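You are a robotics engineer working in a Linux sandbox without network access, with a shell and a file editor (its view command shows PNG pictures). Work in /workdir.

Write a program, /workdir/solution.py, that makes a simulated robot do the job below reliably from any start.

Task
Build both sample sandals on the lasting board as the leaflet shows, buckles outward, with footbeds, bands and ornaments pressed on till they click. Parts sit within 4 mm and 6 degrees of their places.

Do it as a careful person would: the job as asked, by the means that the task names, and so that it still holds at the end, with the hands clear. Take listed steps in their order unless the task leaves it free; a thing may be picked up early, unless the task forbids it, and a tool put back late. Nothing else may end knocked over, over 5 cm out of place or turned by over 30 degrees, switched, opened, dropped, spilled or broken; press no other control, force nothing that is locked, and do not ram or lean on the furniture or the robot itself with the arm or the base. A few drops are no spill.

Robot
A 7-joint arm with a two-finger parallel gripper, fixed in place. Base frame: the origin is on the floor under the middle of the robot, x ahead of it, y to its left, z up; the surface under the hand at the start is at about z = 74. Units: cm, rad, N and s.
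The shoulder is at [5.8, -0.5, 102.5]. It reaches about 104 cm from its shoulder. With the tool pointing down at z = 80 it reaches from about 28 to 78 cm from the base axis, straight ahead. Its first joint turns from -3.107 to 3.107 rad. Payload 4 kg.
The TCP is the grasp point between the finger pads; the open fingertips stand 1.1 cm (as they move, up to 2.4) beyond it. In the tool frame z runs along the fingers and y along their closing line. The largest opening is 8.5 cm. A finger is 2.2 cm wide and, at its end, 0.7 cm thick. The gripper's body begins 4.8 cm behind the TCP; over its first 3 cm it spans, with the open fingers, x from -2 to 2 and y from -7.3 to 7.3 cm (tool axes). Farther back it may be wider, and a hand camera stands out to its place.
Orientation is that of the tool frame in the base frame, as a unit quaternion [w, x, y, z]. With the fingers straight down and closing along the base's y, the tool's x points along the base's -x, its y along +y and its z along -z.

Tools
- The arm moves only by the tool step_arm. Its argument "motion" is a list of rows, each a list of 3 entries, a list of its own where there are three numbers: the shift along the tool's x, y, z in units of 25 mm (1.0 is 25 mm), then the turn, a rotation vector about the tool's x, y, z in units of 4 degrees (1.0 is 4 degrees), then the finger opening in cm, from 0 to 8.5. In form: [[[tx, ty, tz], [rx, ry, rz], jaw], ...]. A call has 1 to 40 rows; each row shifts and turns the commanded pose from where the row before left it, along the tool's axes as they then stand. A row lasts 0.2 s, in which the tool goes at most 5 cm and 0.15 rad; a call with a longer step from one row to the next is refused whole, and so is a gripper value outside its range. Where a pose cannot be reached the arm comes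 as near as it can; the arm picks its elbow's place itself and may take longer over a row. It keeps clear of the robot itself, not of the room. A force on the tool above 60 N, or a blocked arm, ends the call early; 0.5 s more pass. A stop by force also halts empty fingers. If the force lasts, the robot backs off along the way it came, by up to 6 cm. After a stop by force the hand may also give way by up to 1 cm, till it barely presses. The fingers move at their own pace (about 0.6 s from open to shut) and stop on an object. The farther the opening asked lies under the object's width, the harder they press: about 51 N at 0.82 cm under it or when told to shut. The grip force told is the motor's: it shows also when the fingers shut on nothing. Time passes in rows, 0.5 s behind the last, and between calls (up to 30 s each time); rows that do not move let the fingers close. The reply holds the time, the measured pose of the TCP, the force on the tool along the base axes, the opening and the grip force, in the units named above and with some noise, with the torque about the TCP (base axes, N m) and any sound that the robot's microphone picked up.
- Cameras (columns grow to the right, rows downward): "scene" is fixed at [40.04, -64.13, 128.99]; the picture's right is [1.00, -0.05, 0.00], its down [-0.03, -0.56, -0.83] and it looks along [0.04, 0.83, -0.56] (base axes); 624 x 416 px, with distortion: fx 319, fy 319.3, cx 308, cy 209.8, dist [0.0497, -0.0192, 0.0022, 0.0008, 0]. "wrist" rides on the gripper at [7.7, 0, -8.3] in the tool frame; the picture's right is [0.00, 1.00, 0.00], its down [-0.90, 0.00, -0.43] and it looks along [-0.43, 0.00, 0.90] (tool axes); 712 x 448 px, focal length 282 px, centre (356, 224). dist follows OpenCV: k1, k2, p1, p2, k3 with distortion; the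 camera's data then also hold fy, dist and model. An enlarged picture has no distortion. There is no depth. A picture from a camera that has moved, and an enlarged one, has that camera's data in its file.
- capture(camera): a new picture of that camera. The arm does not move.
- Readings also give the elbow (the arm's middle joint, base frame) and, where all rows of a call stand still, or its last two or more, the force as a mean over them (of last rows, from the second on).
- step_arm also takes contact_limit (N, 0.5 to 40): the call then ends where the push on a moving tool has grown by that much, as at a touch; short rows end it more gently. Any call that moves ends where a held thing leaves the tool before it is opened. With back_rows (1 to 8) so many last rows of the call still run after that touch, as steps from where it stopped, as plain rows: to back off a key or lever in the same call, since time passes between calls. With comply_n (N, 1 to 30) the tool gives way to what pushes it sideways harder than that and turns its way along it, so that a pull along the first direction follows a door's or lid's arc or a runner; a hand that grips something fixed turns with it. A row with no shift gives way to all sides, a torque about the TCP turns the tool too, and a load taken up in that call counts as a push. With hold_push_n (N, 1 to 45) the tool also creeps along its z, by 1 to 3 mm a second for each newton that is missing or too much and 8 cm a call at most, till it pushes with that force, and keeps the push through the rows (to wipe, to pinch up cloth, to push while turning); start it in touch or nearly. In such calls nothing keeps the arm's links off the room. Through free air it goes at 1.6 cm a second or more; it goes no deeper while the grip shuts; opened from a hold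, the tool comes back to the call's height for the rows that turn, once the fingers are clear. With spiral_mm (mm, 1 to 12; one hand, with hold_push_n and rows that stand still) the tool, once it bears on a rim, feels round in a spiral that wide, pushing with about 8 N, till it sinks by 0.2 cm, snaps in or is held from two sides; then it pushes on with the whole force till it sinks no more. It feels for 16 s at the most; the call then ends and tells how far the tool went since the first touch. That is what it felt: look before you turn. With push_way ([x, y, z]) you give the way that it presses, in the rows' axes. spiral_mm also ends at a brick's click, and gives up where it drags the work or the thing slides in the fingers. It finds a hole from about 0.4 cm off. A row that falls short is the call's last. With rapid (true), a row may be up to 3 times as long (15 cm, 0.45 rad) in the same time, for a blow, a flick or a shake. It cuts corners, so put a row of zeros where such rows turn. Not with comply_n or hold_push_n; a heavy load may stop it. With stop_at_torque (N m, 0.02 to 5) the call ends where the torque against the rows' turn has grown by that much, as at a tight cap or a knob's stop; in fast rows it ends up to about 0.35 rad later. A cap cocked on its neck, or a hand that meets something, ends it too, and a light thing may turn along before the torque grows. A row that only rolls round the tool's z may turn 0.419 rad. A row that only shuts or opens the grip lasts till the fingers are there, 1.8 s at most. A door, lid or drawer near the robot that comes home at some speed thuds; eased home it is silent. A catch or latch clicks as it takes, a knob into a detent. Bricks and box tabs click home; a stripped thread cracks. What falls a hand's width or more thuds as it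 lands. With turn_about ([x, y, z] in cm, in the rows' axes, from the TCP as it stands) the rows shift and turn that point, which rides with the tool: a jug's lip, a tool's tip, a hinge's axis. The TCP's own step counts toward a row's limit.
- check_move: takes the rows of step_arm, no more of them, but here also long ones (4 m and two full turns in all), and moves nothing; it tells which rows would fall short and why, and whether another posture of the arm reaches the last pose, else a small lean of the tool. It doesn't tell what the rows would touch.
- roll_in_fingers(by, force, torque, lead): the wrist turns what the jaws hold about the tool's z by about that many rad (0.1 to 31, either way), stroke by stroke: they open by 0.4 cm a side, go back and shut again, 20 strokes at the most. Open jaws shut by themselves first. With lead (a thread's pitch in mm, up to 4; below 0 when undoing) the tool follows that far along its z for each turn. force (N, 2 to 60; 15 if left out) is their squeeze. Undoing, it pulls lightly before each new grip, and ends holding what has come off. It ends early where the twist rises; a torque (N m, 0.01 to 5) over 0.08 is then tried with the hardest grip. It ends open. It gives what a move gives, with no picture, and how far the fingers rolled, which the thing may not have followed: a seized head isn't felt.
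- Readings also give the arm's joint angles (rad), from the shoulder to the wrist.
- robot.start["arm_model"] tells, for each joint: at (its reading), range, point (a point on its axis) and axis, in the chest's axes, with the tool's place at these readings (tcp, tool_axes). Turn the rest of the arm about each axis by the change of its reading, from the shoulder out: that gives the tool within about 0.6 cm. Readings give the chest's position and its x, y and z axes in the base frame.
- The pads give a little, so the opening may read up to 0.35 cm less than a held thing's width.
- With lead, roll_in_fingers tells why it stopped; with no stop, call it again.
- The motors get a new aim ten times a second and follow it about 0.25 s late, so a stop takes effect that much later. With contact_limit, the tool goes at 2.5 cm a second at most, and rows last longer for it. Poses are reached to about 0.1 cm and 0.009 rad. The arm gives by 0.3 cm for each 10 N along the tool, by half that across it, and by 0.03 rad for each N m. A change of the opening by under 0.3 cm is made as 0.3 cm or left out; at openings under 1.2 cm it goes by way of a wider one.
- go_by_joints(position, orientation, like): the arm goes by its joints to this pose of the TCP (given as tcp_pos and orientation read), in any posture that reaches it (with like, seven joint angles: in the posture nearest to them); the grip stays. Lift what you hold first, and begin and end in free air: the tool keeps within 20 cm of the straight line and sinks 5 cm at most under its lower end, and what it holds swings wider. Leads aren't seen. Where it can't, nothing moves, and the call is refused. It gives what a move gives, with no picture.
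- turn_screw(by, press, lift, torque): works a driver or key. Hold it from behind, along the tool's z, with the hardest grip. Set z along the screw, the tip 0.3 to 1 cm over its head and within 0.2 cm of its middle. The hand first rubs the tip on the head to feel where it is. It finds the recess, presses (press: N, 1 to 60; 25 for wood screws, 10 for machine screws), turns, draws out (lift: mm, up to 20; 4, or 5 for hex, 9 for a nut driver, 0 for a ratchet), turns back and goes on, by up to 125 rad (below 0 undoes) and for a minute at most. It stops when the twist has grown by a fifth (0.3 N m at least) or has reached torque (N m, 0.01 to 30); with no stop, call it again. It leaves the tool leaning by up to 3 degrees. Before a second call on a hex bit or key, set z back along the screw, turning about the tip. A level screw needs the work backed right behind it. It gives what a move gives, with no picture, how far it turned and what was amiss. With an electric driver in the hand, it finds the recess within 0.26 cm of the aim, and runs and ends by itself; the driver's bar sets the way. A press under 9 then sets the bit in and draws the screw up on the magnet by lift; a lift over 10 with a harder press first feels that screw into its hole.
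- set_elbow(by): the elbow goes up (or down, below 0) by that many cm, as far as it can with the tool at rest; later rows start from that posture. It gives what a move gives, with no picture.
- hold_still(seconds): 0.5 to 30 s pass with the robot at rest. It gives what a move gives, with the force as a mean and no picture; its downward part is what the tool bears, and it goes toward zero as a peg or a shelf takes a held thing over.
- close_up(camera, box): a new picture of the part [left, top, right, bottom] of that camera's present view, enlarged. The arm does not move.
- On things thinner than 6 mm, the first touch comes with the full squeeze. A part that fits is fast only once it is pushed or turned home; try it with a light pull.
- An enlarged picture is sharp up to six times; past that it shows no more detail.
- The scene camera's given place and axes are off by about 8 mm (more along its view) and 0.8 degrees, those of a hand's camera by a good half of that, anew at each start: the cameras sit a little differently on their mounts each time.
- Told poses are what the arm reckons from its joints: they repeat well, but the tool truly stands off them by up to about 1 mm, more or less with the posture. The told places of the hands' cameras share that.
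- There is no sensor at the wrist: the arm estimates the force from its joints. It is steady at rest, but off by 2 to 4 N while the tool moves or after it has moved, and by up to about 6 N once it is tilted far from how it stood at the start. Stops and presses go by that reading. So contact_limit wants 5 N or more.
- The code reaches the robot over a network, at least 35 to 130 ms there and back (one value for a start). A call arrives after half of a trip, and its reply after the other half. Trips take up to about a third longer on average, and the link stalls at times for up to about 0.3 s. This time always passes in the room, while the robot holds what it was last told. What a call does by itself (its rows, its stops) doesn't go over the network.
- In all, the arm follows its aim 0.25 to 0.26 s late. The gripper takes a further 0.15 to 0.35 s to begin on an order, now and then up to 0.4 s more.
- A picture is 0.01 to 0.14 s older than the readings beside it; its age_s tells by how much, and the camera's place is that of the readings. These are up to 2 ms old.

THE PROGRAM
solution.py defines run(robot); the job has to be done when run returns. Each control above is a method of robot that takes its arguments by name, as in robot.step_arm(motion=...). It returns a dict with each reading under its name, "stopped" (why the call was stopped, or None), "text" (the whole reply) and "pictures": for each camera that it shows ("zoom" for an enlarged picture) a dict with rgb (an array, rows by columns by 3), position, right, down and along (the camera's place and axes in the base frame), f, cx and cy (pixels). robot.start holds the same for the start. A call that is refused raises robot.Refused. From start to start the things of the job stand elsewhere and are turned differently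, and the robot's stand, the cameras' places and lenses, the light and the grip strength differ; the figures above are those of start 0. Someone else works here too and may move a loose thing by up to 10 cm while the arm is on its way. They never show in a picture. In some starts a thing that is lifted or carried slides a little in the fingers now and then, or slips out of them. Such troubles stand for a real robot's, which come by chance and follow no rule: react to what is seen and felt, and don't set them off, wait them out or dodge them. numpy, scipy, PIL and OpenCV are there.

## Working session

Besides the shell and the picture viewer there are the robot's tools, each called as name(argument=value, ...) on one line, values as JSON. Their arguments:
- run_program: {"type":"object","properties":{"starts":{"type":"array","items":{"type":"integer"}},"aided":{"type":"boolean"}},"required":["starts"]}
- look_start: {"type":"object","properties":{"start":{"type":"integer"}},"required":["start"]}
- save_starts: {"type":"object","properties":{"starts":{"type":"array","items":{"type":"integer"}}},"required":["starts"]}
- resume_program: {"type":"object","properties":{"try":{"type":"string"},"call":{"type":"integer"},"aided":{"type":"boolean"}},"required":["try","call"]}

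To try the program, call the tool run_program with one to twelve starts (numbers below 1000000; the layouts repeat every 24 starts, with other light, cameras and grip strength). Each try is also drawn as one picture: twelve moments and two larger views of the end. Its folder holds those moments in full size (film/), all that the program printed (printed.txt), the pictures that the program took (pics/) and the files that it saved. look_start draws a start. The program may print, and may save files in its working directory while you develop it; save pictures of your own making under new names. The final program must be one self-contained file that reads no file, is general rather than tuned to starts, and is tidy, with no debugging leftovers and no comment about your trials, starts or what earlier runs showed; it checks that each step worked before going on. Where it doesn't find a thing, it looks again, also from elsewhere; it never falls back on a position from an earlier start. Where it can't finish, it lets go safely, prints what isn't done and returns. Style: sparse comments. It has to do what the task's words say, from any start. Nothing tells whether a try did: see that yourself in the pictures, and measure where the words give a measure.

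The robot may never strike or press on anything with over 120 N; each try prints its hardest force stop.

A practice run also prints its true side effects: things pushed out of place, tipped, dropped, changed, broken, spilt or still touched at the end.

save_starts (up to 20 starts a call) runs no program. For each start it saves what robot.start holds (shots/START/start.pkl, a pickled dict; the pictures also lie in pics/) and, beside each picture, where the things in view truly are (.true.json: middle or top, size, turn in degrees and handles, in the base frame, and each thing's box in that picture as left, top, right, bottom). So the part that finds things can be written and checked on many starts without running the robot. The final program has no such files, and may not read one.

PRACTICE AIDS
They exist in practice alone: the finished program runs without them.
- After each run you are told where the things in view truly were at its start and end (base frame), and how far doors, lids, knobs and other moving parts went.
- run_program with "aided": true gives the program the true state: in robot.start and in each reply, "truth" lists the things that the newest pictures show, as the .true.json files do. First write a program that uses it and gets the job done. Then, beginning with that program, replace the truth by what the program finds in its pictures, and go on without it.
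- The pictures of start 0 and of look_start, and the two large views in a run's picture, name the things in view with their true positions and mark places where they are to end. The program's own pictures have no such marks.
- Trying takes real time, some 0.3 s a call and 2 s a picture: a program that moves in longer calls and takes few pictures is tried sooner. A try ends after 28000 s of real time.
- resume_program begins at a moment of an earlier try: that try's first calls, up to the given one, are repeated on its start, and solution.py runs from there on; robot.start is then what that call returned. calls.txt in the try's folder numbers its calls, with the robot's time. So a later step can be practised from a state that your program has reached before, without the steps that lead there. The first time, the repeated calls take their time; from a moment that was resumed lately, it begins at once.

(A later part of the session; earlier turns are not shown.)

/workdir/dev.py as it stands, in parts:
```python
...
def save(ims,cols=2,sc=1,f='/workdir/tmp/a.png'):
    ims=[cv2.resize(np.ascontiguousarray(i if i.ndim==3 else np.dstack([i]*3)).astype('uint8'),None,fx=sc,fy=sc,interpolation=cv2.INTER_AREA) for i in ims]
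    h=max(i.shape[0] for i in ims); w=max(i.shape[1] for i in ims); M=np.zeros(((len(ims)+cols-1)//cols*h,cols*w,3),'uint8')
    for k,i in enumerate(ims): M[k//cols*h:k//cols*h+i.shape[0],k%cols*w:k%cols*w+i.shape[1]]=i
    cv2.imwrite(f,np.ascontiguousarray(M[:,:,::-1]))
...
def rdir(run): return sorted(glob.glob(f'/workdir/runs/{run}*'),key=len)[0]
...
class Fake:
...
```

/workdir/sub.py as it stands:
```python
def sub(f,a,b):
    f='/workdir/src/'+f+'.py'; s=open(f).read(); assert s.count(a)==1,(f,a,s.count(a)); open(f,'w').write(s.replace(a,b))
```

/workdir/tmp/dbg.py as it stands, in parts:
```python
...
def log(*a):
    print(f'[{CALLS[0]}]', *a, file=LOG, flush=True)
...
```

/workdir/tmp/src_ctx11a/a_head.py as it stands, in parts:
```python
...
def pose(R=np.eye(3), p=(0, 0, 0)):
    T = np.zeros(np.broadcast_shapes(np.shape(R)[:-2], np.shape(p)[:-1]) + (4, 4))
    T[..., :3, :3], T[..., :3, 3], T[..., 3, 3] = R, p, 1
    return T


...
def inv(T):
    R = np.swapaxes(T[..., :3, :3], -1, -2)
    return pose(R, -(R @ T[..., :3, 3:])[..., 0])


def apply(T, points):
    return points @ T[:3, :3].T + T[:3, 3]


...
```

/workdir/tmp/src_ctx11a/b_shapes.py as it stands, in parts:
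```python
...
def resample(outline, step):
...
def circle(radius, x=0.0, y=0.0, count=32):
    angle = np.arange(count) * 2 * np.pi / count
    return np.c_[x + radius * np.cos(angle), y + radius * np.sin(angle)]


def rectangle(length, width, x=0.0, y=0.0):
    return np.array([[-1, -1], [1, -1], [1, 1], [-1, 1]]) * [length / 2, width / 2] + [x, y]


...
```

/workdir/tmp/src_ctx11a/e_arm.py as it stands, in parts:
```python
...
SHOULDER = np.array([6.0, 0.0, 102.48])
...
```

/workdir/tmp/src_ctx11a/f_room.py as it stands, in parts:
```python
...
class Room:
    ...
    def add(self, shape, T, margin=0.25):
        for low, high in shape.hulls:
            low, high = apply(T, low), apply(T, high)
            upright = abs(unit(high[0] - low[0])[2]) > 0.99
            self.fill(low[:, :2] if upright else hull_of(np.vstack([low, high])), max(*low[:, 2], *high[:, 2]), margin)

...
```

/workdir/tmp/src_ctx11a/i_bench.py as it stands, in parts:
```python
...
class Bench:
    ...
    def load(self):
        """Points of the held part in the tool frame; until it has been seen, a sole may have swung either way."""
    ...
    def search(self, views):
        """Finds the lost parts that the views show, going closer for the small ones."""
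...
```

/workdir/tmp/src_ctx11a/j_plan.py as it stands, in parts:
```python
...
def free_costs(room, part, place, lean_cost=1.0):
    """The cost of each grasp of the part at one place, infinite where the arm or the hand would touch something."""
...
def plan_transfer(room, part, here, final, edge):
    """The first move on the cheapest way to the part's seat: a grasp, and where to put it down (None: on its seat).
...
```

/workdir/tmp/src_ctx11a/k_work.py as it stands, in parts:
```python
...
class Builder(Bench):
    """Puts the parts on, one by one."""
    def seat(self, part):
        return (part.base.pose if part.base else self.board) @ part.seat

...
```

View /workdir/runs/056_start506/film.png

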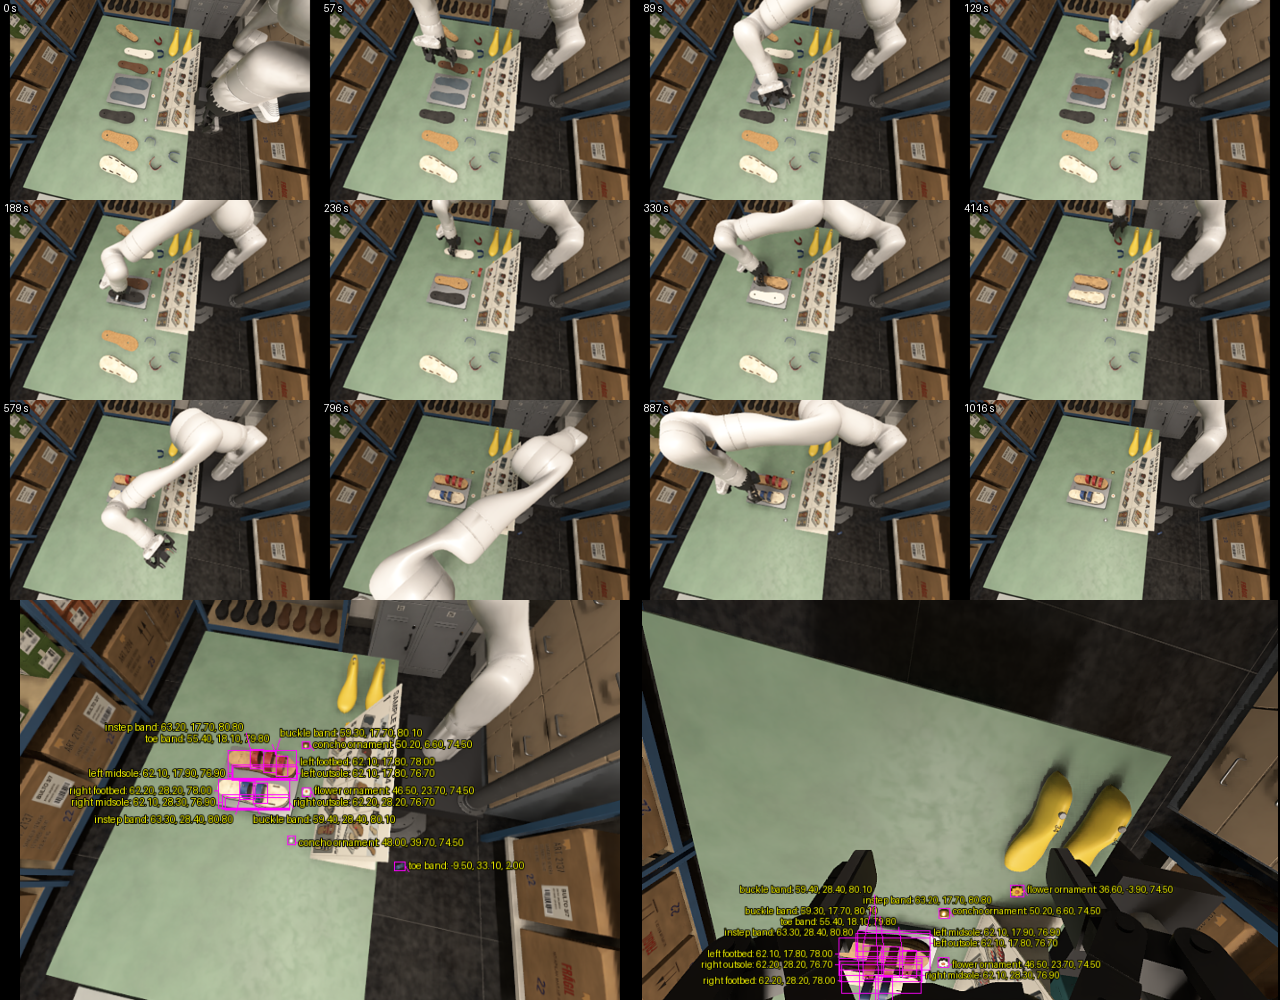

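```bash
cd /workdir; cat > tmp/drops.py <<'E'
import glob,re,numpy as np
for f in sorted(glob.glob('runs/0[2-9][0-9]*/log.txt')):
    if int(f[5:8])<27: continue
    L=open(f).read().split('\n'); name=None
    for i,l in enumerate(L):
        m=re.search(r'advance (\w+ \w+)',l)
        if m: name=m[1]
        if 'TROUBLE' in l and 'left the tool' in l:
            p=None
            for k in range(i-1,i-4,-1):
                m=re.search(r'\[(-?[\d.]+), (-?[\d.]+), (-?[\d.]+)\] F',L[k])
                if m: p=np.array(list(map(float,m.groups()))); break
            q=None
            for k in range(i+1,len(L)):
                m=re.search(r'advance (\w+ \w+)[^(]*\((-?[\d.]+),(-?[\d.]+),(-?[\d.]+) y\S+ t([\d.]+)',L[k])
                if m: q=np.array(list(map(float,m.groups()[1:]))); break
            print(f[5:-8],name,p,'way' if 'way' in l else 'row', None if q is None or p is None else (round(np.linalg.norm(q[:2]-p[:2]),1),q[2:]))
E
python3 tmp/drops.py; cat dev.py | head -70; cat tmp/dbg.py | head -80
```

```text
027_start17 right instep [36.46 66.67 83.04] row (np.float64(7.1), array([75.1, 90. ]))
027_start28 left instep [ 54.17 -10.51  82.81] way (np.float64(8.7), array([75.1, 90. ]))
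027_start28 right toe [47.11 53.1  82.78] way None
027_start29 right buckle [ 59.78 -16.93  82.82] row (np.float64(7.9), array([75., 90.]))
027_start32 left toe [51.95  6.1  82.73] row (np.float64(5.1), array([75., 90.]))
027_start32 left concho [55.09 15.43 84.71] way None
031_start21 left buckle [67.03 -1.46 81.84] way (np.float64(2.8), array([ 78.54, 173.1 ]))
031_start21 right buckle [ 59.7  -18.56  82.99] row (np.float64(8.3), array([75.14, 90.  ]))
031_start25 left toe [56.08 -3.87 82.64] row (np.float64(6.4), array([74.92, 89.  ]))
031_start25 left toe [ 60.32 -11.45  83.58] way (np.float64(12.5), array([74.94, 89.4 ]))
031_start46 right midsole [69.42  4.42 82.84] row (np.float64(0.8), array([73.98,  0.  ]))
031_start9 right midsole [ 71.66 -15.92  82.72] row (np.float64(2.1), array([74.05,  0.2 ]))
032_start46 left toe [49.24  6.64 82.71] row (np.float64(6.1), array([75. , 89.9]))
032_start46 left toe [61.54 16.74 85.45] way (np.float64(11.1), array([74.98, 90.1 ]))
032_start46 right toe [61.33 11.26 87.72] way (np.float64(9.8), array([75.08, 89.6 ]))
032_start46 left flower [55.24  9.49 86.  ] way (np.float64(1.8), array([74.04,  1.3 ]))
032_start46 right flower [51.27 33.48 76.77] row (np.float64(2.5), array([ 74.85, 177.5 ]))
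034_start12 left midsole [65.02 51.14 82.82] row (np.float64(2.0), array([74.04,  0.1 ]))
034_start12 right midsole [65.51 17.25 82.98] way (np.float64(7.4), array([75.17, 18.4 ]))
034_start12 right footbed [56.88 58.51 82.39] row (np.float64(4.7), array([73.95,  0.3 ]))
034_start12 right toe [46.2  47.45 82.13] row (np.float64(4.2), array([75., 90.]))
034_start12 right toe [52.26 42.27 85.23] way (np.float64(7.3), array([75., 90.]))
034_start21 left midsole [72.   33.76 82.6 ] row (np.float64(2.3), array([74.23,  0.3 ]))
034_start21 right instep [69.57 37.6  83.07] row (np.float64(8.6), array([75.1, 90. ]))
034_start25 right instep [38.96 50.86 82.96] row (np.float64(6.3), array([75.1, 90. ]))
034_start7 left midsole [69.14 48.71 82.89] row (np.float64(1.9), array([74.04,  0.1 ]))
035_start21 left outsole [74.47 12.7  81.32] row (np.float64(23.1), array([74.,  0.]))
035_start25 right footbed [61.21 45.83 86.27] way (np.float64(6.7), array([74.06,  0.2 ]))
035_start28 left midsole [73.63 42.   82.35] row (np.float64(2.2), array([73.94,  0.1 ]))
035_start46 right outsole [70.5  50.02 82.88] row (np.float64(2.0), array([74.15,  0.  ]))
035_start7 right midsole [74.58 -9.65 82.8 ] row (np.float64(2.1), array([73.96,  0.1 ]))
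035_start7 right instep [48.03 63.07 80.04] way (np.float64(6.3), array([75.1, 90. ]))
035_start7 right instep [44.09 44.97 85.12] way (np.float64(1.6), array([75.1, 90. ]))
036_start9 right instep [50.38 57.28 83.11] row (np.float64(8.0), array([75.1, 90. ]))
036_start9 right instep [63.   45.55 80.07] way (np.float64(6.8), array([75.1, 90. ]))
037_start48 right instep [58.47 49.02 86.86] way (np.float64(8.3), array([ 76.55, 102.5 ]))
037_start49 right midsole [ 69.34 -17.05  87.88] way (np.float64(1.1), array([74.08,  0.1 ]))
037_start49 right midsole [ 70.85 -17.07  82.88] row (np.float64(2.8), array([74.05,  0.1 ]))
037_start49 left footbed [75.77 -6.09 85.7 ] way (np.float64(4.2), array([74.08,  0.1 ]))
037_start50 left midsole [64.57 17.62 82.05] row (np.float64(42.6), array([74.11,  0.2 ]))
037_start52 right footbed [68.69 28.18 81.01] row (np.float64(39.9), array([75.1, 90. ]))
037_start53 left outsole [66.66  6.26 87.86] way (np.float64(4.7), array([76.06,  0.4 ]))
037_start53 left instep [ 58.3  -26.08  83.35] way (np.float64(2.9), array([75.1, 90. ]))
037_start53 right instep [29.91 49.25 86.36] way (np.float64(4.7), array([75.1, 90. ]))
037_start53 right buckle [ 35.31 -15.06  82.86] row (np.float64(4.8), array([75., 90.]))
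038_start50 left buckle [33.49 54.94 82.85] way (np.float64(4.5), array([75., 90.]))
041_start59 right instep [39.38 50.69 82.36] row (np.float64(2.7), array([75.1, 90. ]))
041_start59 right instep [40.37 47.48 83.78] way (np.float64(6.2), array([75.1, 90. ]))
041_start59 left buckle [35.11 48.28 82.27] row (np.float64(6.4), array([75., 90.]))
041_start61 left outsole [69.95 13.68 86.26] way (np.float64(2.5), array([76.02,  0.4 ]))
041_start61 left instep [ 57.74 -36.74  82.97] row (np.float64(7.7), array([75.1, 90. ]))
041_start61 left instep [ 60.08 -15.55  83.15] row (np.float64(5.7), array([ 77.04, 107.1 ]))
041_start61 right instep [52.15 41.53 81.8 ] row (np.float64(3.6), array([75.1, 90. ]))
045_start62 left instep [ 61.9  -32.37  82.39] row (np.float64(5.6), array([75.1, 90. ]))
045_start65 right midsole [70.44 -5.11 82.79] way (np.float64(1.9), array([74.06,  0.4 ]))
045_start65 right buckle [42.35 -3.27 82.85] row (np.float64(5.0), array([74.96, 89.8 ]))
045_start68 left outsole [64.56 30.05 86.22] way (np.float64(2.4), array([76.07,  0.6 ]))
045_start68 right midsole [65.45 -1.79 82.75] row (np.float64(2.7), array([74.08,  0.1 ]))
045_start68 left instep [63.4  -3.61 84.28] way (np.float64(15.4), array([75.1, 90. ]))
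045_start68 left instep [64.27 -7.94 84.67] way (np.float64(11.7), array([ 76.78, 100.7 ]))
045_start68 right instep [61.84  3.46 82.26] row (np.float64(7.3), array([75.1, 90. ]))
045_start69 left instep [ 58.62 -25.34  82.07] row (np.float64(5.0), array([75.1, 90. ]))
045_start69 right buckle [54.11 -9.86 82.49] way (np.float64(6.6), array([75., 90.]))
045_start69 right buckle [65.13  4.96 91.99] way (np.float64(36.0), array([75., 90.]))
055_start412 right buckle [ 57.33 -23.61  82.95] row (np.float64(7.2), array([75., 90.]))
056_start505 right midsole [70.04 18.36 83.04] row (np.float64(3.3), array([77.55, 21.2 ]))
056_start506 left outsole [64.73 25.03 86.04] way (np.float64(2.5), array([76.13,  1.9 ]))
056_start506 right toe [33.29 53.74 82.86] way None
056_start509 right buckle [ 51.75 -30.31  82.63] way (np.float64(8.2), array([75., 90.]))
056_start509 right flower [45.09  7.07 81.82] row (np.float64(0.3), array([74.,  0.]))
056_start511 right midsole [74.52 -9.7  81.47] row (np.float64(2.3), array([74.02,  0.2 ]))
056_start515 left footbed [ 72.47 -25.41  82.8 ] row (np.float64(2.2), array([74.1,  0.2]))
import json,glob,os,sys,pickle,time,numpy as np,cv2
for f in sorted(glob.glob('/workdir/src/*.py')): exec(compile(open(f).read(),f,'exec'))
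np.set_printoptions(precision=3,suppress=True,linewidth=160)
def save(ims,cols=2,sc=1,f='/workdir/tmp/a.png'):
    ims=[cv2.resize(np.ascontiguousarray(i if i.ndim==3 else np.dstack([i]*3)).astype('uint8'),None,fx=sc,fy=sc,interpolation=cv2.INTER_AREA) for i in ims]
    h=max(i.shape[0] for i in ims); w=max(i.shape[1] for i in ims); M=np.zeros(((len(ims)+cols-1)//cols*h,cols*w,3),'uint8')
    for k,i in enumerate(ims): M[k//cols*h:k//cols*h+i.shape[0],k%cols*w:k%cols*w+i.shape[1]]=i
    cv2.imwrite(f,np.ascontiguousarray(M[:,:,::-1]))
def overlay(v,items,k=1):
    im=cv2.resize(np.ascontiguousarray((255*(np.clip(v.rgb,0,255)/255.)**.75).astype('uint8')),None,fx=k,fy=k,interpolation=cv2.INTER_CUBIC)
    for it in items:
        shape,T=it[:2]
        try: e=Edges(v,shape,T,.1,it[2] if len(it)>2 else ())
        except Trouble: continue
        t,w=e.found(np.zeros(len(e.index)),1.5); hit=(np.abs(t)<max(1.2,.04*e.scale))&(w>.03)
        for p,h in zip(e.pixels,hit): cv2.circle(im,tuple(np.round((p*k-.5)*16).astype(int)),16,(0,255,0) if h else (255,0,255),-1,cv2.LINE_AA,4)
    return im
from dev_kin import CAM
def loadview(run,n,E=np.eye(4),gap=8.5):
    f=[x for x in glob.glob(f'/workdir/runs/{run}*/pics/{n:03d}_*.png') if 'scene' not in x][0]
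    c=json.load(open(f[:-3]+'json')); c['rgb']=cv2.imread(f)[:,:,::-1]
    return View([c],told_camera(c)@inv(CAM),CAM,E,gap)
def rdir(run): return sorted(glob.glob(f'/workdir/runs/{run}*'),key=len)[0]
def state(run):
    d=pickle.load(open(rdir(run)+'/state.pkl','rb')); V=[]
    for x in d['views']:
        v=View.__new__(View); v.grain=1; v.__dict__.update(x); v.rgb=v.rgb.astype('float32'); V.append(v)
    d['views']=V; return d
class Fake:
    class Refused(Exception): pass
    def __init__(s,n): s.start=pickle.load(open(f'/workdir/shots/{n%24}/start.pkl','rb'))
def bench_of(run,cls=None):
    d=state(run); n=int(rdir(run).split('start')[1].split('_')[0]); b=(cls or Bench)(Fake(n))
    for k in 'board leaflet table edge lasts camera'.split(): setattr(b,k,d[k])
    b.eyes.correction=d['correction']; b.eyes.mount=d['mount'] if 'mount' in d else d['mounts'][0]; b.arm.joints=d['joints']
    for p,T,dn in zip(b.parts,d['poses'],d['done']): p.pose=T; p.done=dn
    b.views=d['views']; b.n=n
    if b.lasts and np.shape(b.lasts[0])!=(4,4): b.map_table(b.views[1:4])
    return b
def truth(n):
    T={}
    for c in ['scene','wrist']:
        for t in json.load(open(f'/workdir/shots/{n%24}/pics/000_{c}.true.json'))['things']: T[(t['name'],tuple(t['centre']))]=t
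    return list(T.values())
def check(b):
    out=[]
    for p in b.parts:
        if p.pose is None: out.append(p.name+' LOST'); continue
        c=apply(p.pose,(p.points.min(0)+p.points.max(0))/2)
        ts=[t for t in truth(b.n) if (p.name==t['name'] if p.kind in THICKNESS else p.kind in t['name'])]
        if not ts: out.append(p.name+' ?'); continue
        t=min(ts,key=lambda t:np.linalg.norm(c-t['centre'])); per=360 if p.kind in THICKNESS else 180 if p.kind in BANDS else 45 if p.kind=='flower' else 1e-3
        dy=(np.degrees(heading(p.pose[:,1]))-t['yaw']+per/2)%per-per/2; e=c-t['centre']
        out.append(f"{p.side:+d}{p.kind[:3]}({e[0]:.1f},{e[1]:.1f},{dy:.0f})")
    return ' '.join(out)
def log(*a): pass
def show(T): return ''
def tw(T): return ''
def checkpoint(*a): pass
def from_ck(run,call,cls):
    b=bench_of(run,cls); d=pickle.loads(pickle.load(open(rdir(run)+'/cks.pkl','rb'))[call])
    for k in 'board leaflet table edge lasts camera'.split(): setattr(b,k,d[k])
    b.eyes.correction=d['correction']; b.eyes.mount=d['mount'] if 'mount' in d else d['mounts'][0]; b.arm.joints=d['joints']; b.arm.aim=b.arm.tool=d['aim']
    for p,T,dn in zip(b.parts,d['poses'],d['done']): p.pose=T; p.done=dn
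    b.V={v.call:v for v in b.views}
    return b
def roomimg(b,mid,half=30,part=None,k=3):
    room=b.room(part); a=cells(np.array(mid)-half); n=int(2*half/CELL); H=room.heights[a[1]:a[1]+n,a[0]:a[0]+n]
    P=np.c_[(grid(np.arange(n),np.arange(n))[:,::-1]+a)*CELL-EXTENT,np.full(n*n,TABLE+.1)]
    im=np.dstack([np.clip((H-TABLE)*25+30,0,255)]*3); im[(room.to_leaflet(P)<=0).reshape(n,n)]=(200,100,0)


import pickle, base64, time as _time
VIEWS, CALLS, LAST, LOG = [], [0], [0], open('log.txt', 'w')
def log(*a):
    print(f'[{CALLS[0]}]', *a, file=LOG, flush=True)
def show(T):
    return 'None' if T is None else f'({T[0,3]:.2f},{T[1,3]:.2f},{T[2,3]:.2f} y{np.degrees(heading(T[:,1])):.1f} t{np.degrees(np.arccos(np.clip(T[2,2],-1,1))):.1f})'
def tw(T):
    v = untwist(T); return '[%.2f %.2f %.2f | %.1f %.1f %.1f]' % (*v[:3], *np.degrees(v[3:]))
class Proxy:
    def __init__(s, robot):
        s.r, s.start, s.Refused = robot, robot.start, robot.Refused
    def __getattr__(s, name):
        def call(**k):
            if name == 'go_by_joints': log('    swing', np.round(LAST[0], 2).tolist(), '->', np.round(k['like'], 2).tolist(), np.round(k['position'], 1).tolist())
            try: out = getattr(s.r, name)(**k)
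            except s.r.Refused as e:
                log(name, 'REFUSED', e); raise
            CALLS[0] += 1
            LAST[0] = out.get('joint angles', LAST[0])
            if name in ('step_arm', 'hold_still') or out['stopped']:
                extra = [l for l in out['text'].split('\n') if l.split(':')[0] not in ('time','tcp_pos','orientation','contact_force','moment','finger_gap','finger_force','joint angles','elbow','chest position','chest axes')]
                log('   ', name, len(k.get('motion', [])), {a: (np.round(b, 2).tolist()) for a, b in k.items() if a not in ('motion','like','position','orientation')} or '', out['tcp_pos'], 'F', out['contact_force'], 'gap', out['finger_gap'], out['finger_force'], out['stopped'] or '', *extra)
            return out
        return call
_look = Eyes.look
def look(self, points=None):
    v = _look(self, points); v.call = CALLS[0]; log('view', len(VIEWS)); VIEWS.append(dict(v.__dict__, rgb=v.rgb.round().astype(np.uint8) if v.grain==1 else v.rgb.astype(np.float16))); return v
Eyes.look = look
def brief(b):
    return dict(board=b.board, leaflet=b.leaflet, table=b.table, edge=b.edge, lasts=b.lasts, camera=b.camera, correction=b.eyes.correction, mount=b.eyes.mount,
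                poses=[p.pose for p in b.parts], done=[p.done for p in b.parts], joints=b.arm.joints, aim=b.arm.aim, jaw=b.arm.jaw, call=CALLS[0])
def dump(b, name='state.pkl'):
    pickle.dump(dict(brief(b), views=VIEWS), open(name, 'wb'))
CKS = {}
def checkpoint(b, why=''):
    CKS[CALLS[0]] = pickle.dumps(brief(b)); pickle.dump(CKS, open('cks.pkl', 'wb')); log('CHECKPOINT', why)
def begin(robot, cls):
    r = Proxy(robot)
    if 'RESUME' not in globals(): return cls(r)
    d = min((pickle.loads(base64.b64decode(x)) for x in RESUME), key=lambda d: np.abs(d['joints'] - robot.start['joint angles']).max()); CALLS[0] = d['call']
    r.start = dict(r.hold_still(seconds=0.5), pictures=r.capture(camera='wrist')['pictures']); r.start['pictures']['scene'] = dict(r.capture(camera='scene')['pictures']['scene'], position=d['camera'])
    b = cls(r)
    for k in 'board leaflet table edge lasts'.split(): setattr(b, k, d[k])
    b.eyes.correction, b.eyes.mount, b.arm.aim, b.arm.jaw = d['correction'], d['mount'], d['aim'], d['jaw']
    for p, T, dn in zip(b.parts, d['poses'], d['done']): p.pose, p.done, p.upset = T, dn, T is None
    return b
```

```bash
cd /workdir; cat > tmp/stage.py <<'E'
exec(open('dev.py').read())
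import re
D=[];P=[]
for f in sorted(glob.glob('runs/05[56]*/log.txt')+glob.glob('runs/045*/log.txt')):
    d=pickle.loads(list(pickle.load(open(f[:-7]+'cks.pkl','rb')).values())[0])
    e=d['edge'].astype(np.float32); B=inv(d['board'])
    row=[]
    for l in open(f):
        m=re.search(r'put down \((-?[\d.]+),(-?[\d.]+),(-?[\d.]+)',l)
        if m:
            p=np.array(list(map(float,m.groups()))); k=cv2.pointPolygonTest(e,tuple(p[:2]),True); D.append(k); row.append(round(k)); P.append(apply(B,p))
    eb=apply(B,np.c_[d['edge'],np.zeros(len(e))])
    print(f[5:-8],row,eb.min(0)[:2].round(),eb.max(0)[:2].round(), apply(B,SHOULDER)[:2].round())
print(np.percentile(D,[5,10,25,50,75]))
im=np.zeros((700,700,3),np.uint8)
for p in P: cv2.circle(im,(int(350+p[1]*5),int(350-p[0]*5)),3,(255,255,0),-1)
cv2.rectangle(im,(350-52,350-62),(350+52,350+62),(0,255,0))
cv2.polylines(im,[np.c_[350+eb[:,1]*5,350-eb[:,0]*5].astype(np.int32)],True,(255,255,255))
save([im],1)
E
python3 tmp/stage.py
```

```text
045_start62 [12, 32, 11] [-39. -58.] [27. 58.] [-61. -13.]
045_start63 [18, 10, 13, 20, 24, 12] [-40. -56.] [38. 60.] [-61. -18.]
045_start64 [28, 13, 10, 13, 28, 32] [-40. -58.] [38. 60.] [-56. -28.]
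045_start65 [18, 14, 10, 25, 27, 29] [-39. -58.] [38. 60.] [-61. -23.]
045_start66 [30, 29, 30, 30] [-40. -58.] [38. 59.] [-66. -28.]
045_start67 [7, 21, 28] [-40. -58.] [38. 60.] [-56. -23.]
045_start68 [24, 31, 32, 28, 11] [-40. -58.] [38. 60.] [-56. -28.]
045_start69 [31, 12, 12, 28, 28, 31, 11] [-40. -58.] [38. 60.] [-66. -18.]
045_start70 [32, 34, 27, 33] [-40. -58.] [38. 60.] [-61. -33.]
045_start71 [21, 31, 5, 17, 17] [-39. -58.] [28. 58.] [-56. -18.]
055_start305 [18, 14, 10, 22, 26, 29] [-40. -57.] [38. 60.] [-61. -23.]
055_start334 [31, 32, 27, 31] [-40. -57.] [38. 60.] [-61. -33.]
055_start335 [22, 31, 9, 18, 17] [-39. -59.] [27. 57.] [-56. -18.]
055_start373 [26, 23, 6, 25, 24, 13] [-39. -58.] [28. 56.] [-61. -13.]
055_start386 [13, 12, 22, 11] [-40. -58.] [38. 60.] [-56. -23.]
055_start412 [28, 31, 10, 34, 12] [-39. -58.] [38. 59.] [-61. -23.]
056_start504 [31, 7, 11, 29, 10] [-39. -59.] [38. 60.] [-56. -28.]
056_start505 [12, 12, 26, 23] [-40. -57.] [28. 58.] [-61. -13.]
056_start506 [13, 7, 24, 8] [-40. -59.] [27. 58.] [-56. -23.]
056_start507 [15] [-39. -58.] [38. 60.] [-57. -22.]
056_start508 [29, 31, 11, 15, 35, 12] [-40. -58.] [38. 59.] [-61. -22.]
056_start509 [10, 11, 14, 12, 28] [-40. -58.] [27. 58.] [-56. -13.]
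056_start510 [8, 6, 19, 33, 12] [-39. -58.] [38. 60.] [-61. -18.]
056_start511 [10, 10, 12, 19, 28] [-39. -58.] [38. 60.] [-61. -18.]
056_start512 [15, 30, 9, 24, 34, 12] [-39. -58.] [38. 60.] [-61. -23.]
056_start513 [19, 33] [-39. -59.] [28. 59.] [-61. -13.]
056_start514 [17, 8, 13, 18, 34, 29] [-40. -57.] [39. 60.] [-61. -18.]
056_start515 [11, 11, 10, 25, 26] [-40. -57.] [38. 60.] [-61. -18.]
[ 7.845  9.877 11.626 18.977 28.42 ]
```

View /workdir/tmp/a.png

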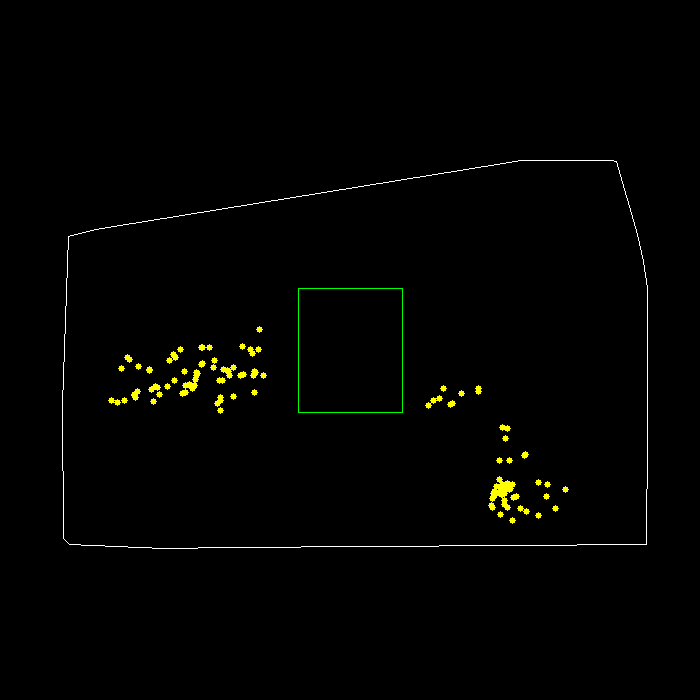

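```bash
cd /workdir; cat > tmp/drops2.py <<'E'
import glob,re,numpy as np
R=r'advance (\w+ \w+)[^(]*\((-?[\d.]+),(-?[\d.]+),(-?[\d.]+) y(\S+) t([\d.]+)'
for f in sorted(glob.glob('runs/0[2-9][0-9]*/log.txt')):
    if int(f[5:8])<27: continue
    L=open(f).read().split('\n'); a=None
    for i,l in enumerate(L):
        m=re.search(R,l)
        if m: name=m[1]; a=np.array(list(map(float,m.groups()[1:])))
        if '] pick ' in l: pk=l.split('pick ')[1]
        if 'TROUBLE' in l and 'left the tool' in l and name.split()[1] in('toe','instep','buckle'):
            for k in range(i-1,i-4,-1):
                m=re.search(r'\[(-?[\d.]+), (-?[\d.]+), (-?[\d.]+)\] F',L[k])
                if m: p=np.array(list(map(float,m.groups()))); break
            if np.linalg.norm(p[:2]-a[:2])>6: continue
            for k in range(i+1,len(L)):
                m=re.search(R,L[k])
                if m:
                    q=np.array(list(map(float,m.groups()[1:])))
                    out=(p[:2]-a[:2]); out/=np.linalg.norm(out); d=q[:2]-a[:2]
                    print(f[5:-8],name,pk,'z',p[2],'toward crown %.1f side %.1f dyaw %.0f'%(d@out,d@[-out[1],out[0]],(q[3]-a[3]+180)%360-180),q[4]); break
E
python3 tmp/drops2.py
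```

```text
027_start17 right instep [1.35 0.   3.23] width 4.7 lean 48.0 z 83.04 toward crown -3.8 side 0.8 dyaw -166 90.0
027_start28 left instep [1.34 0.   1.6 ] width 4.7 lean 4.0 z 82.81 toward crown -6.0 side 4.6 dyaw -18 90.0
027_start29 right buckle [-1.26  0.    3.11] width 5.77 lean 52.0 z 82.82 toward crown -4.7 side -0.9 dyaw 31 90.0
027_start32 left toe [1.17 0.   1.59] width 6.08 lean 4.0 z 82.73 toward crown 4.1 side 4.5 dyaw -137 90.0
031_start21 right buckle [1.45 0.   2.85] width 5.77 lean -32.0 z 82.99 toward crown -5.7 side 0.5 dyaw -16 90.0
031_start25 left toe [1.17 0.   1.59] width 6.08 lean 4.0 z 82.64 toward crown -4.2 side 2.4 dyaw -34 89.0
031_start25 left toe [0.   0.   2.83] width 6.08 lean 2.0 z 83.58 toward crown -9.7 side -2.6 dyaw -8 89.4
032_start46 left toe [1.17 0.   1.59] width 6.08 lean 4.0 z 82.71 toward crown 7.7 side -0.6 dyaw 162 89.9
032_start46 right toe [1.22 0.   3.06] width 6.08 lean 52.0 z 87.72 toward crown 12.4 side -3.1 dyaw 144 89.6
034_start12 right toe [1.17 0.   1.59] width 6.08 lean 4.0 z 82.13 toward crown -2.5 side 0.6 dyaw -4 90.0
034_start21 right instep [1.46 0.   3.11] width 4.7 lean -40.0 z 83.07 toward crown -5.7 side 0.8 dyaw -7 90.0
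034_start25 right instep [1.34 0.   1.6 ] width 4.7 lean -4.0 z 82.96 toward crown -3.4 side 3.9 dyaw -44 90.0
035_start7 right instep [1.41 0.   3.17] width 4.7 lean 44.0 z 85.12 toward crown 6.1 side -0.2 dyaw 131 90.0
036_start9 right instep [1.49 0.   3.04] width 4.7 lean -36.0 z 83.11 toward crown -4.5 side -2.8 dyaw 16 90.0
037_start53 right instep [1.49 0.   3.04] width 4.7 lean -36.0 z 86.36 toward crown -1.3 side 0.7 dyaw -28 90.0
037_start53 right buckle [-1.3   0.    1.17] width 5.77 lean -8.0 z 82.86 toward crown -3.5 side -0.9 dyaw 10 90.0
038_start50 left buckle [1.24 0.   1.31] width 5.77 lean 4.0 z 82.85 toward crown 3.8 side -4.0 dyaw 78 90.0
041_start59 right instep [1.34 0.   1.6 ] width 4.7 lean -4.0 z 82.36 toward crown -0.9 side 0.6 dyaw -5 90.0
041_start59 right instep [1.41 0.   3.17] width 4.7 lean 44.0 z 83.78 toward crown 6.4 side -4.6 dyaw -7 90.0
041_start59 left buckle [1.37 0.   3.04] width 5.77 lean -44.0 z 82.27 toward crown -3.0 side -1.8 dyaw 40 90.0
041_start61 left instep [1.34 0.   1.6 ] width 4.7 lean -4.0 z 82.97 toward crown -6.0 side 0.7 dyaw -2 90.0
041_start61 left instep [1.46 0.   3.11] width 4.7 lean -40.0 z 83.15 toward crown 2.9 side -5.7 dyaw 6 107.1
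041_start61 right instep [1.49 0.   3.04] width 4.7 lean -36.0 z 81.8 toward crown -0.5 side 0.0 dyaw -1 90.0
045_start62 left instep [1.49 0.   3.04] width 4.7 lean -36.0 z 82.39 toward crown -2.6 side 0.1 dyaw -2 90.0
045_start65 right buckle [-1.3   0.    1.73] width 5.77 lean -8.0 z 82.85 toward crown -3.1 side 1.3 dyaw -6 89.8
045_start68 right instep [1.29 0.   3.27] width 4.7 lean 52.0 z 82.26 toward crown -3.9 side -1.3 dyaw 19 90.0
045_start69 left instep [1.49 0.   3.04] width 4.7 lean -36.0 z 82.07 toward crown -1.9 side -0.5 dyaw 8 90.0
055_start412 right buckle [-1.45  0.    2.85] width 5.77 lean -32.0 z 82.95 toward crown -4.3 side 1.1 dyaw -14 90.0
```

```bash
cd /workdir; python3 - <<'E'
from sub import sub
sub('j_plan','''    spots, radius = spots[keep], radius[keep]
    places, costs = [], []
''','''    spots, radius = spots[keep], radius[keep]
    # A part that slips out of the fingers may skid some way, so it is kept from the table's edge.
    risks = 2 * np.exp(-KDTree(resample(edge, 2.0)[0]).query(spots)[0] / 10)
    places, costs = [], []
''')
sub('j_plan','''        cost = (np.exp(-margin / 2) + np.abs(radius - 56) / 60
''','''        cost = (np.exp(-margin / 2) + np.abs(radius - 56) / 60 + risks
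''')
E
cat > tmp/stage2.py <<'E'
exec(open('dev.py').read())
import re
from multiprocessing import Pool
def job(a):
    run,call,name,old=a
    d=pickle.loads(pickle.load(open(rdir(run)+'/cks.pkl','rb'))[call])
    b=Builder(Fake(int(run.split('start')[1])))
    for k in 'board leaflet table edge lasts camera'.split(): setattr(b,k,d[k])
    for p,T,dn in zip(b.parts,d['poses'],d['done']): p.pose=T; p.done=dn
    part=next(p for p in b.parts if p.name.startswith(name))
    if part.pose is None: return None
    e=b.edge.astype(np.float32); out=[]
    for _ in range(4):
        room=b.room(part)
        final=free_costs(room,part,b.seat(part),2.0)[part.twins].min(0); here=free_costs(room,part,part.pose)
        g,place=plan_transfer(room,part,here,final,b.edge)
        if g is None: out.append('X'); break
        if place is None: out.append('c%.1f'%(here[g]+final[g])); break
        out.append(round(cv2.pointPolygonTest(e,tuple(place[:2,3]),True))); part.pose=place
    return run,name,round(cv2.pointPolygonTest(e,tuple(old[:2]),True)),out
J=[]
for f in sorted(glob.glob('runs/056*/log.txt')+glob.glob('runs/055*/log.txt')):
    seen=set()
    for l in open(f):
        m=re.match(r'\[(\d+)\] advance (\w+ \w+)',l)
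        if m: call,name=int(m[1]),m[2]
        m=re.search(r'put down \((-?[\d.]+),(-?[\d.]+),(-?[\d.]+)',l)
        if m and name not in seen:
            seen.add(name)
            if call in pickle.load(open(f[:-7]+'cks.pkl','rb')): J.append((f[5:-8],call,name,list(map(float,m.groups()))))
with Pool(4) as P:
    last=None
    for r in P.imap(job,J):
        if r is None: continue
        if r[0]!=last: print(); print(r[0][4:],end=' '); last=r[0]
        print(f'{r[2]}->{r[3]}',end=' ')
E
nproc; time OMP_NUM_THREADS=1 python3 tmp/stage2.py
```

```text
2

start305 18->[34, 'c1.2'] 14->[26, 'c0.0'] 10->[31, 'c2.2'] 22->[30, 'c2.2'] 26->[28, 'c2.5'] 29->[32, 'c2.2'] 
start334 31->[31, 'c2.1'] 32->[32, 'c2.2'] 27->[30, 'c2.2'] 31->[33, 'c2.2'] 
start335 22->[27, 'c2.1'] 31->[31, 'c2.1'] 9->[32, 'c2.7'] 18->[26, 'c2.2'] 17->[29, 'c0.0'] 
start373 26->[32, 'c2.2'] 23->[30, 'c2.3'] 6->[28, 'c2.3'] 25->[31, 'c2.3'] 24->[32, 'c2.7'] 13->[26, 'c2.5'] 
start386 13->[28, 'c2.2'] 12->[37, 'c2.5'] 22->[28, 'c2.2'] 11->[29, 'c2.2'] 
start412 28->[33, 'c2.2'] 31->[31, 'c2.1'] 10->[33, 'c2.3'] 34->[34, 'c2.5'] 12->[34, 'c2.2'] 
start504 31->[31, 'c2.1'] 7->[31, 'c2.1'] 11->[31, 'c2.2'] 29->[29, 'c2.2'] 10->[32, 'c2.2'] 
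start505 12->[30, 'c2.3'] 12->[32, 'c2.3'] 26->[26, 'c2.3'] 23->[23, 'c2.4'] 
start506 13->[27, 'c2.2'] 7->[33, 'c2.4'] 24->[28, 'c2.2'] 8->[29, 'c2.2'] 
start507 15->[29, 'c2.2'] 
start508 29->[33, 'c2.2'] 31->[32, 'c2.1'] 11->[33, 'c2.2'] 15->[29, 'c0.0'] 35->[35, 'c2.5'] 12->[35, 'c2.2'] 
start509 10->[26, 'c2.3'] 11->[33, 'c0.0'] 14->[26, 'c2.4'] 28->[28, 'c0.0'] 
start510 8->[32, 'c2.2'] 19->[31, 'c2.2'] 33->[34, 'c0.0'] 12->[32, 'c2.2'] 
start511 10->[35, 'c2.1'] 12->[27, 'c2.2'] 19->[33, 'c2.2'] 28->[30, 'c0.0'] 
start512 15->[32, 'c2.2'] 30->[36, 'c2.1'] 9->[32, 'c0.0'] 24->[28, 'c2.2'] 34->[34, 'c2.5'] 12->[34, 'c2.2'] 
start513 19->[29, 'c2.2'] 33->[33, 'c2.7'] 
start514 17->[31, 'c2.2'] 13->[22, 'c2.2'] 18->[31, 'c2.2'] 34->[34, 'c0.0'] 29->[32, 'c2.2'] 
start515 11->[34, 'c2.2'] 11->[32, 'c2.1'] 25->[33, 'c0.0'] 26->[34, 'c2.6'] 
real	0m36.721s
user	1m10.052s
sys	0m1.139s
```

```bash
cd /workdir; python3 - <<'E'
from sub import sub
sub('j_plan','''    risks = 2 * np.exp(-KDTree(resample(edge, 2.0)[0]).query(spots)[0] / 10)
''','''    risks = np.maximum(2 - KDTree(resample(edge, 2.0)[0]).query(spots)[0] / 10, 0)
''')
E
sed -i 's/out.append(round(cv2.pointPolygonTest(e,tuple(place\[:2,3\]),True))); part.pose=place/out.append("e%d r%d d%d"%(cv2.pointPolygonTest(e,tuple(place[:2,3]),True),np.linalg.norm((place[:3,3]-SHOULDER)[:2]),np.linalg.norm((place-part.pose)[:2,3]))); part.pose=place/' tmp/stage2.py; OMP_NUM_THREADS=1 python3 tmp/stage2.py | tr -d "'"
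```

```text
start305 18->[e27 r66 d34, c1.2] 14->[e19 r55 d11, c0.0] 10->[e19 r56 d71, c2.2] 22->[e19 r55 d21, c2.2] 26->[e26 r56 d10, c2.5] 29->[e29 r65 d1, c2.2] 
start334 31->[e30 r58 d40, c2.1] 32->[e32 r58 d52, c2.2] 27->[e26 r56 d12, c2.2] 31->[e30 r57 d66, c2.2] 
start335 22->[e22 r56 d12, c2.1] 31->[e30 r62 d6, c2.1] 9->[e30 r59 d28, c2.7] 18->[e18 r56 d29, c2.2] 17->[e21 r61 d7, c0.0] 
start373 26->[e25 r56 d17, c2.2] 23->[e23 r63 d3, c2.3] 6->[e22 r64 d11, c2.3] 25->[e24 r56 d7, c2.3] 24->[e24 r56 d18, c2.7] 13->[e19 r61 d6, c2.5] 
start386 13->[e22 r56 d13, c2.2] 12->[e33 r68 d23, c2.5] 22->[e22 r56 d11, c2.2] 11->[e20 r66 d2, c2.2] 
start412 28->[e27 r58 d10, c2.2] 31->[e30 r71 d22, c2.1] 10->[e32 r57 d57, c2.3] 34->[e34 r56 d10, c2.5] 12->[e19 r69 d4, c2.2] 
start504 31->[e30 r55 d27, c2.1] 7->[e30 r55 d59, c2.1] 11->[e23 r68 d2, c2.2] 29->[e28 r56 d8, c2.2] 10->[e30 r56 d66, c2.2] 
start505 12->[e29 r68 d24, c2.3] 12->[e31 r65 d29, c2.3] 26->[e25 r56 d12, c2.3] 23->[e23 r63 d2, c2.4] 
start506 13->[e24 r56 d13, c2.2] 7->[e32 r68 d23, c2.4] 24->[e23 r55 d11, c2.2] 8->[e20 r66 d3, c2.2] 
start507 15->[e18 r55 d8, c2.2] 
start508 29->[e28 r58 d10, c2.2] 31->[e31 r71 d22, c2.1] 11->[e33 r57 d58, c2.2] 15->[e21 r55 d7, c0.0] 35->[e34 r56 d10, c2.5] 12->[e19 r69 d4, c2.2] 
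start509 10->[e22 r57 d13, c2.3] 11->[e20 r62 d13, c0.0] 14->[e26 r56 d25, c2.4] 28->[e27 r55 d15, c0.0] 
start510 8->[e30 r63 d28, c2.2] 19->[e22 r57 d12, c2.2] 33->[e33 r56 d11, c0.0] 12->[e29 r63 d19, c2.2] 
start511 10->[e17 r72 d17, c2.1] 12->[e24 r66 d1, c2.2] 19->[e23 r59 d14, c2.2] 28->[e28 r62 d5, c0.0] 
start512 15->[e23 r55 d17, c2.2] 30->[e30 r57 d59, c2.1] 9->[e20 r73 d6, c0.1] 24->[e24 r57 d18, c2.2] 34->[e34 r56 d11, c2.5] 12->[e20 r71 d10, c2.2] 
start513 19->[e18 r57 d17, c2.2] 33->[e33 r56 d6, c2.7] 
start514 17->[e23 r57 d9, c2.2] 13->[e22 r66 d5, c2.2] 18->[e28 r58 d20, c2.2] 34->[e34 r56 d10, c0.0] 29->[e29 r61 d2, c2.2] 
start515 11->[e23 r59 d14, c2.2] 11->[e28 r69 d16, c2.1] 25->[e25 r55 d9, c0.0] 26->[e26 r56 d19, c2.6] 
```

```bash
cd /workdir; python3 - <<'E'
from sub import sub
sub('j_plan','part.pose[:2, 3], axis=1) / 150)','part.pose[:2, 3], axis=1) / 70)')
E
OMP_NUM_THREADS=1 python3 tmp/stage2.py | tr -d "'"
```

```text
start305 18->[e20 r68 d27, c1.0] 14->[e19 r55 d11, c0.0] 10->[e18 r66 d12, c2.2] 22->[e19 r55 d21, c2.2] 26->[e26 r56 d10, c2.5] 29->[e29 r65 d1, c2.2] 
start334 31->[e27 r71 d7, c2.1] 32->[e24 r83 d2, c2.2] 27->[e26 r56 d12, c2.2] 31->[e27 r70 d27, c2.2] 
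start335 22->[e22 r56 d12, c2.1] 31->[e30 r62 d6, c2.1] 9->[e20 r67 d19, c2.7] 18->[e18 r56 d29, c2.2] 17->[e21 r61 d7, c0.0] 
start373 26->[e25 r56 d17, c2.2] 23->[e23 r63 d3, c2.3] 6->[e20 r65 d10, c2.3] 25->[e22 r56 d5, c2.3] 24->[e22 r56 d18, c2.7] 13->[e18 r60 d6, c2.5] 
start386 13->[e22 r56 d13, c2.2] 12->[e31 r67 d21, c2.5] 22->[e26 r55 d10, c2.2] 11->[e20 r66 d2, c2.2] 
start412 28->[e24 r53 d4, c2.2] 31->[e30 r71 d22, c2.1] 10->[e32 r70 d23, c2.3] 34->[e34 r56 d10, c2.5] 12->[e21 r69 d2, c2.2] 
start504 31->[e30 r55 d27, c2.1] 7->[e33 r66 d24, c2.1] 11->[e23 r68 d2, c2.2] 29->[e28 r56 d8, c2.2] 10->[e30 r56 d64, c2.2] 
start505 12->[e27 r69 d23, c2.3] 12->[e28 r69 d18, c2.3] 26->[e27 r55 d10, c2.3] 23->[e23 r64 d1, c2.4] 
start506 13->[e22 r56 d11, c2.2] 7->[e31 r67 d21, c2.4] 24->[e27 r55 d10, c2.2] 8->[e20 r66 d3, c2.2] 
start507 15->[e18 r55 d8, c2.2] 
start508 29->[e25 r53 d4, c2.2] 31->[e31 r71 d22, c2.1] 11->[e32 r70 d23, c2.2] 15->[e21 r55 d7, c0.0] 35->[e34 r56 d10, c2.5] 12->[e22 r69 d3, c2.2] 
start509 10->[e22 r57 d13, c2.3] 11->[e20 r62 d13, c0.0] 14->[e26 r56 d25, c2.4] 28->[e27 r55 d15, c0.0] 
start510 8->[e31 r65 d27, c2.2] 19->[e22 r55 d11, c2.2] 33->[e32 r54 d9, c0.0] 12->[e29 r64 d17, c2.2] 
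start511 10->[e17 r78 d10, c2.1] 12->[e24 r66 d1, c2.2] 19->[e23 r59 d14, c2.2] 28->[e28 r62 d5, c0.0] 
start512 15->[e23 r55 d17, c2.2] 30->[e34 r71 d24, c2.1] 9->[e20 r73 d6, c0.1] 24->[e28 r54 d15, c2.2] 34->[e34 r56 d11, c2.5] 12->[e21 r67 d5, c2.2] 
start513 19->[e27 r63 d8, c2.2] 33->[e32 r54 d5, c2.7] 
start514 17->[e23 r57 d9, c2.2] 13->[e22 r65 d4, c2.2] 18->[e28 r56 d18, c2.2] 34->[e34 r56 d10, c0.0] 29->[e29 r61 d2, c2.2] 
start515 11->[e23 r59 d14, c2.2] 11->[e28 r69 d16, c2.1] 25->[e25 r55 d9, c0.0] 26->[e28 r56 d18, c2.6] 
```

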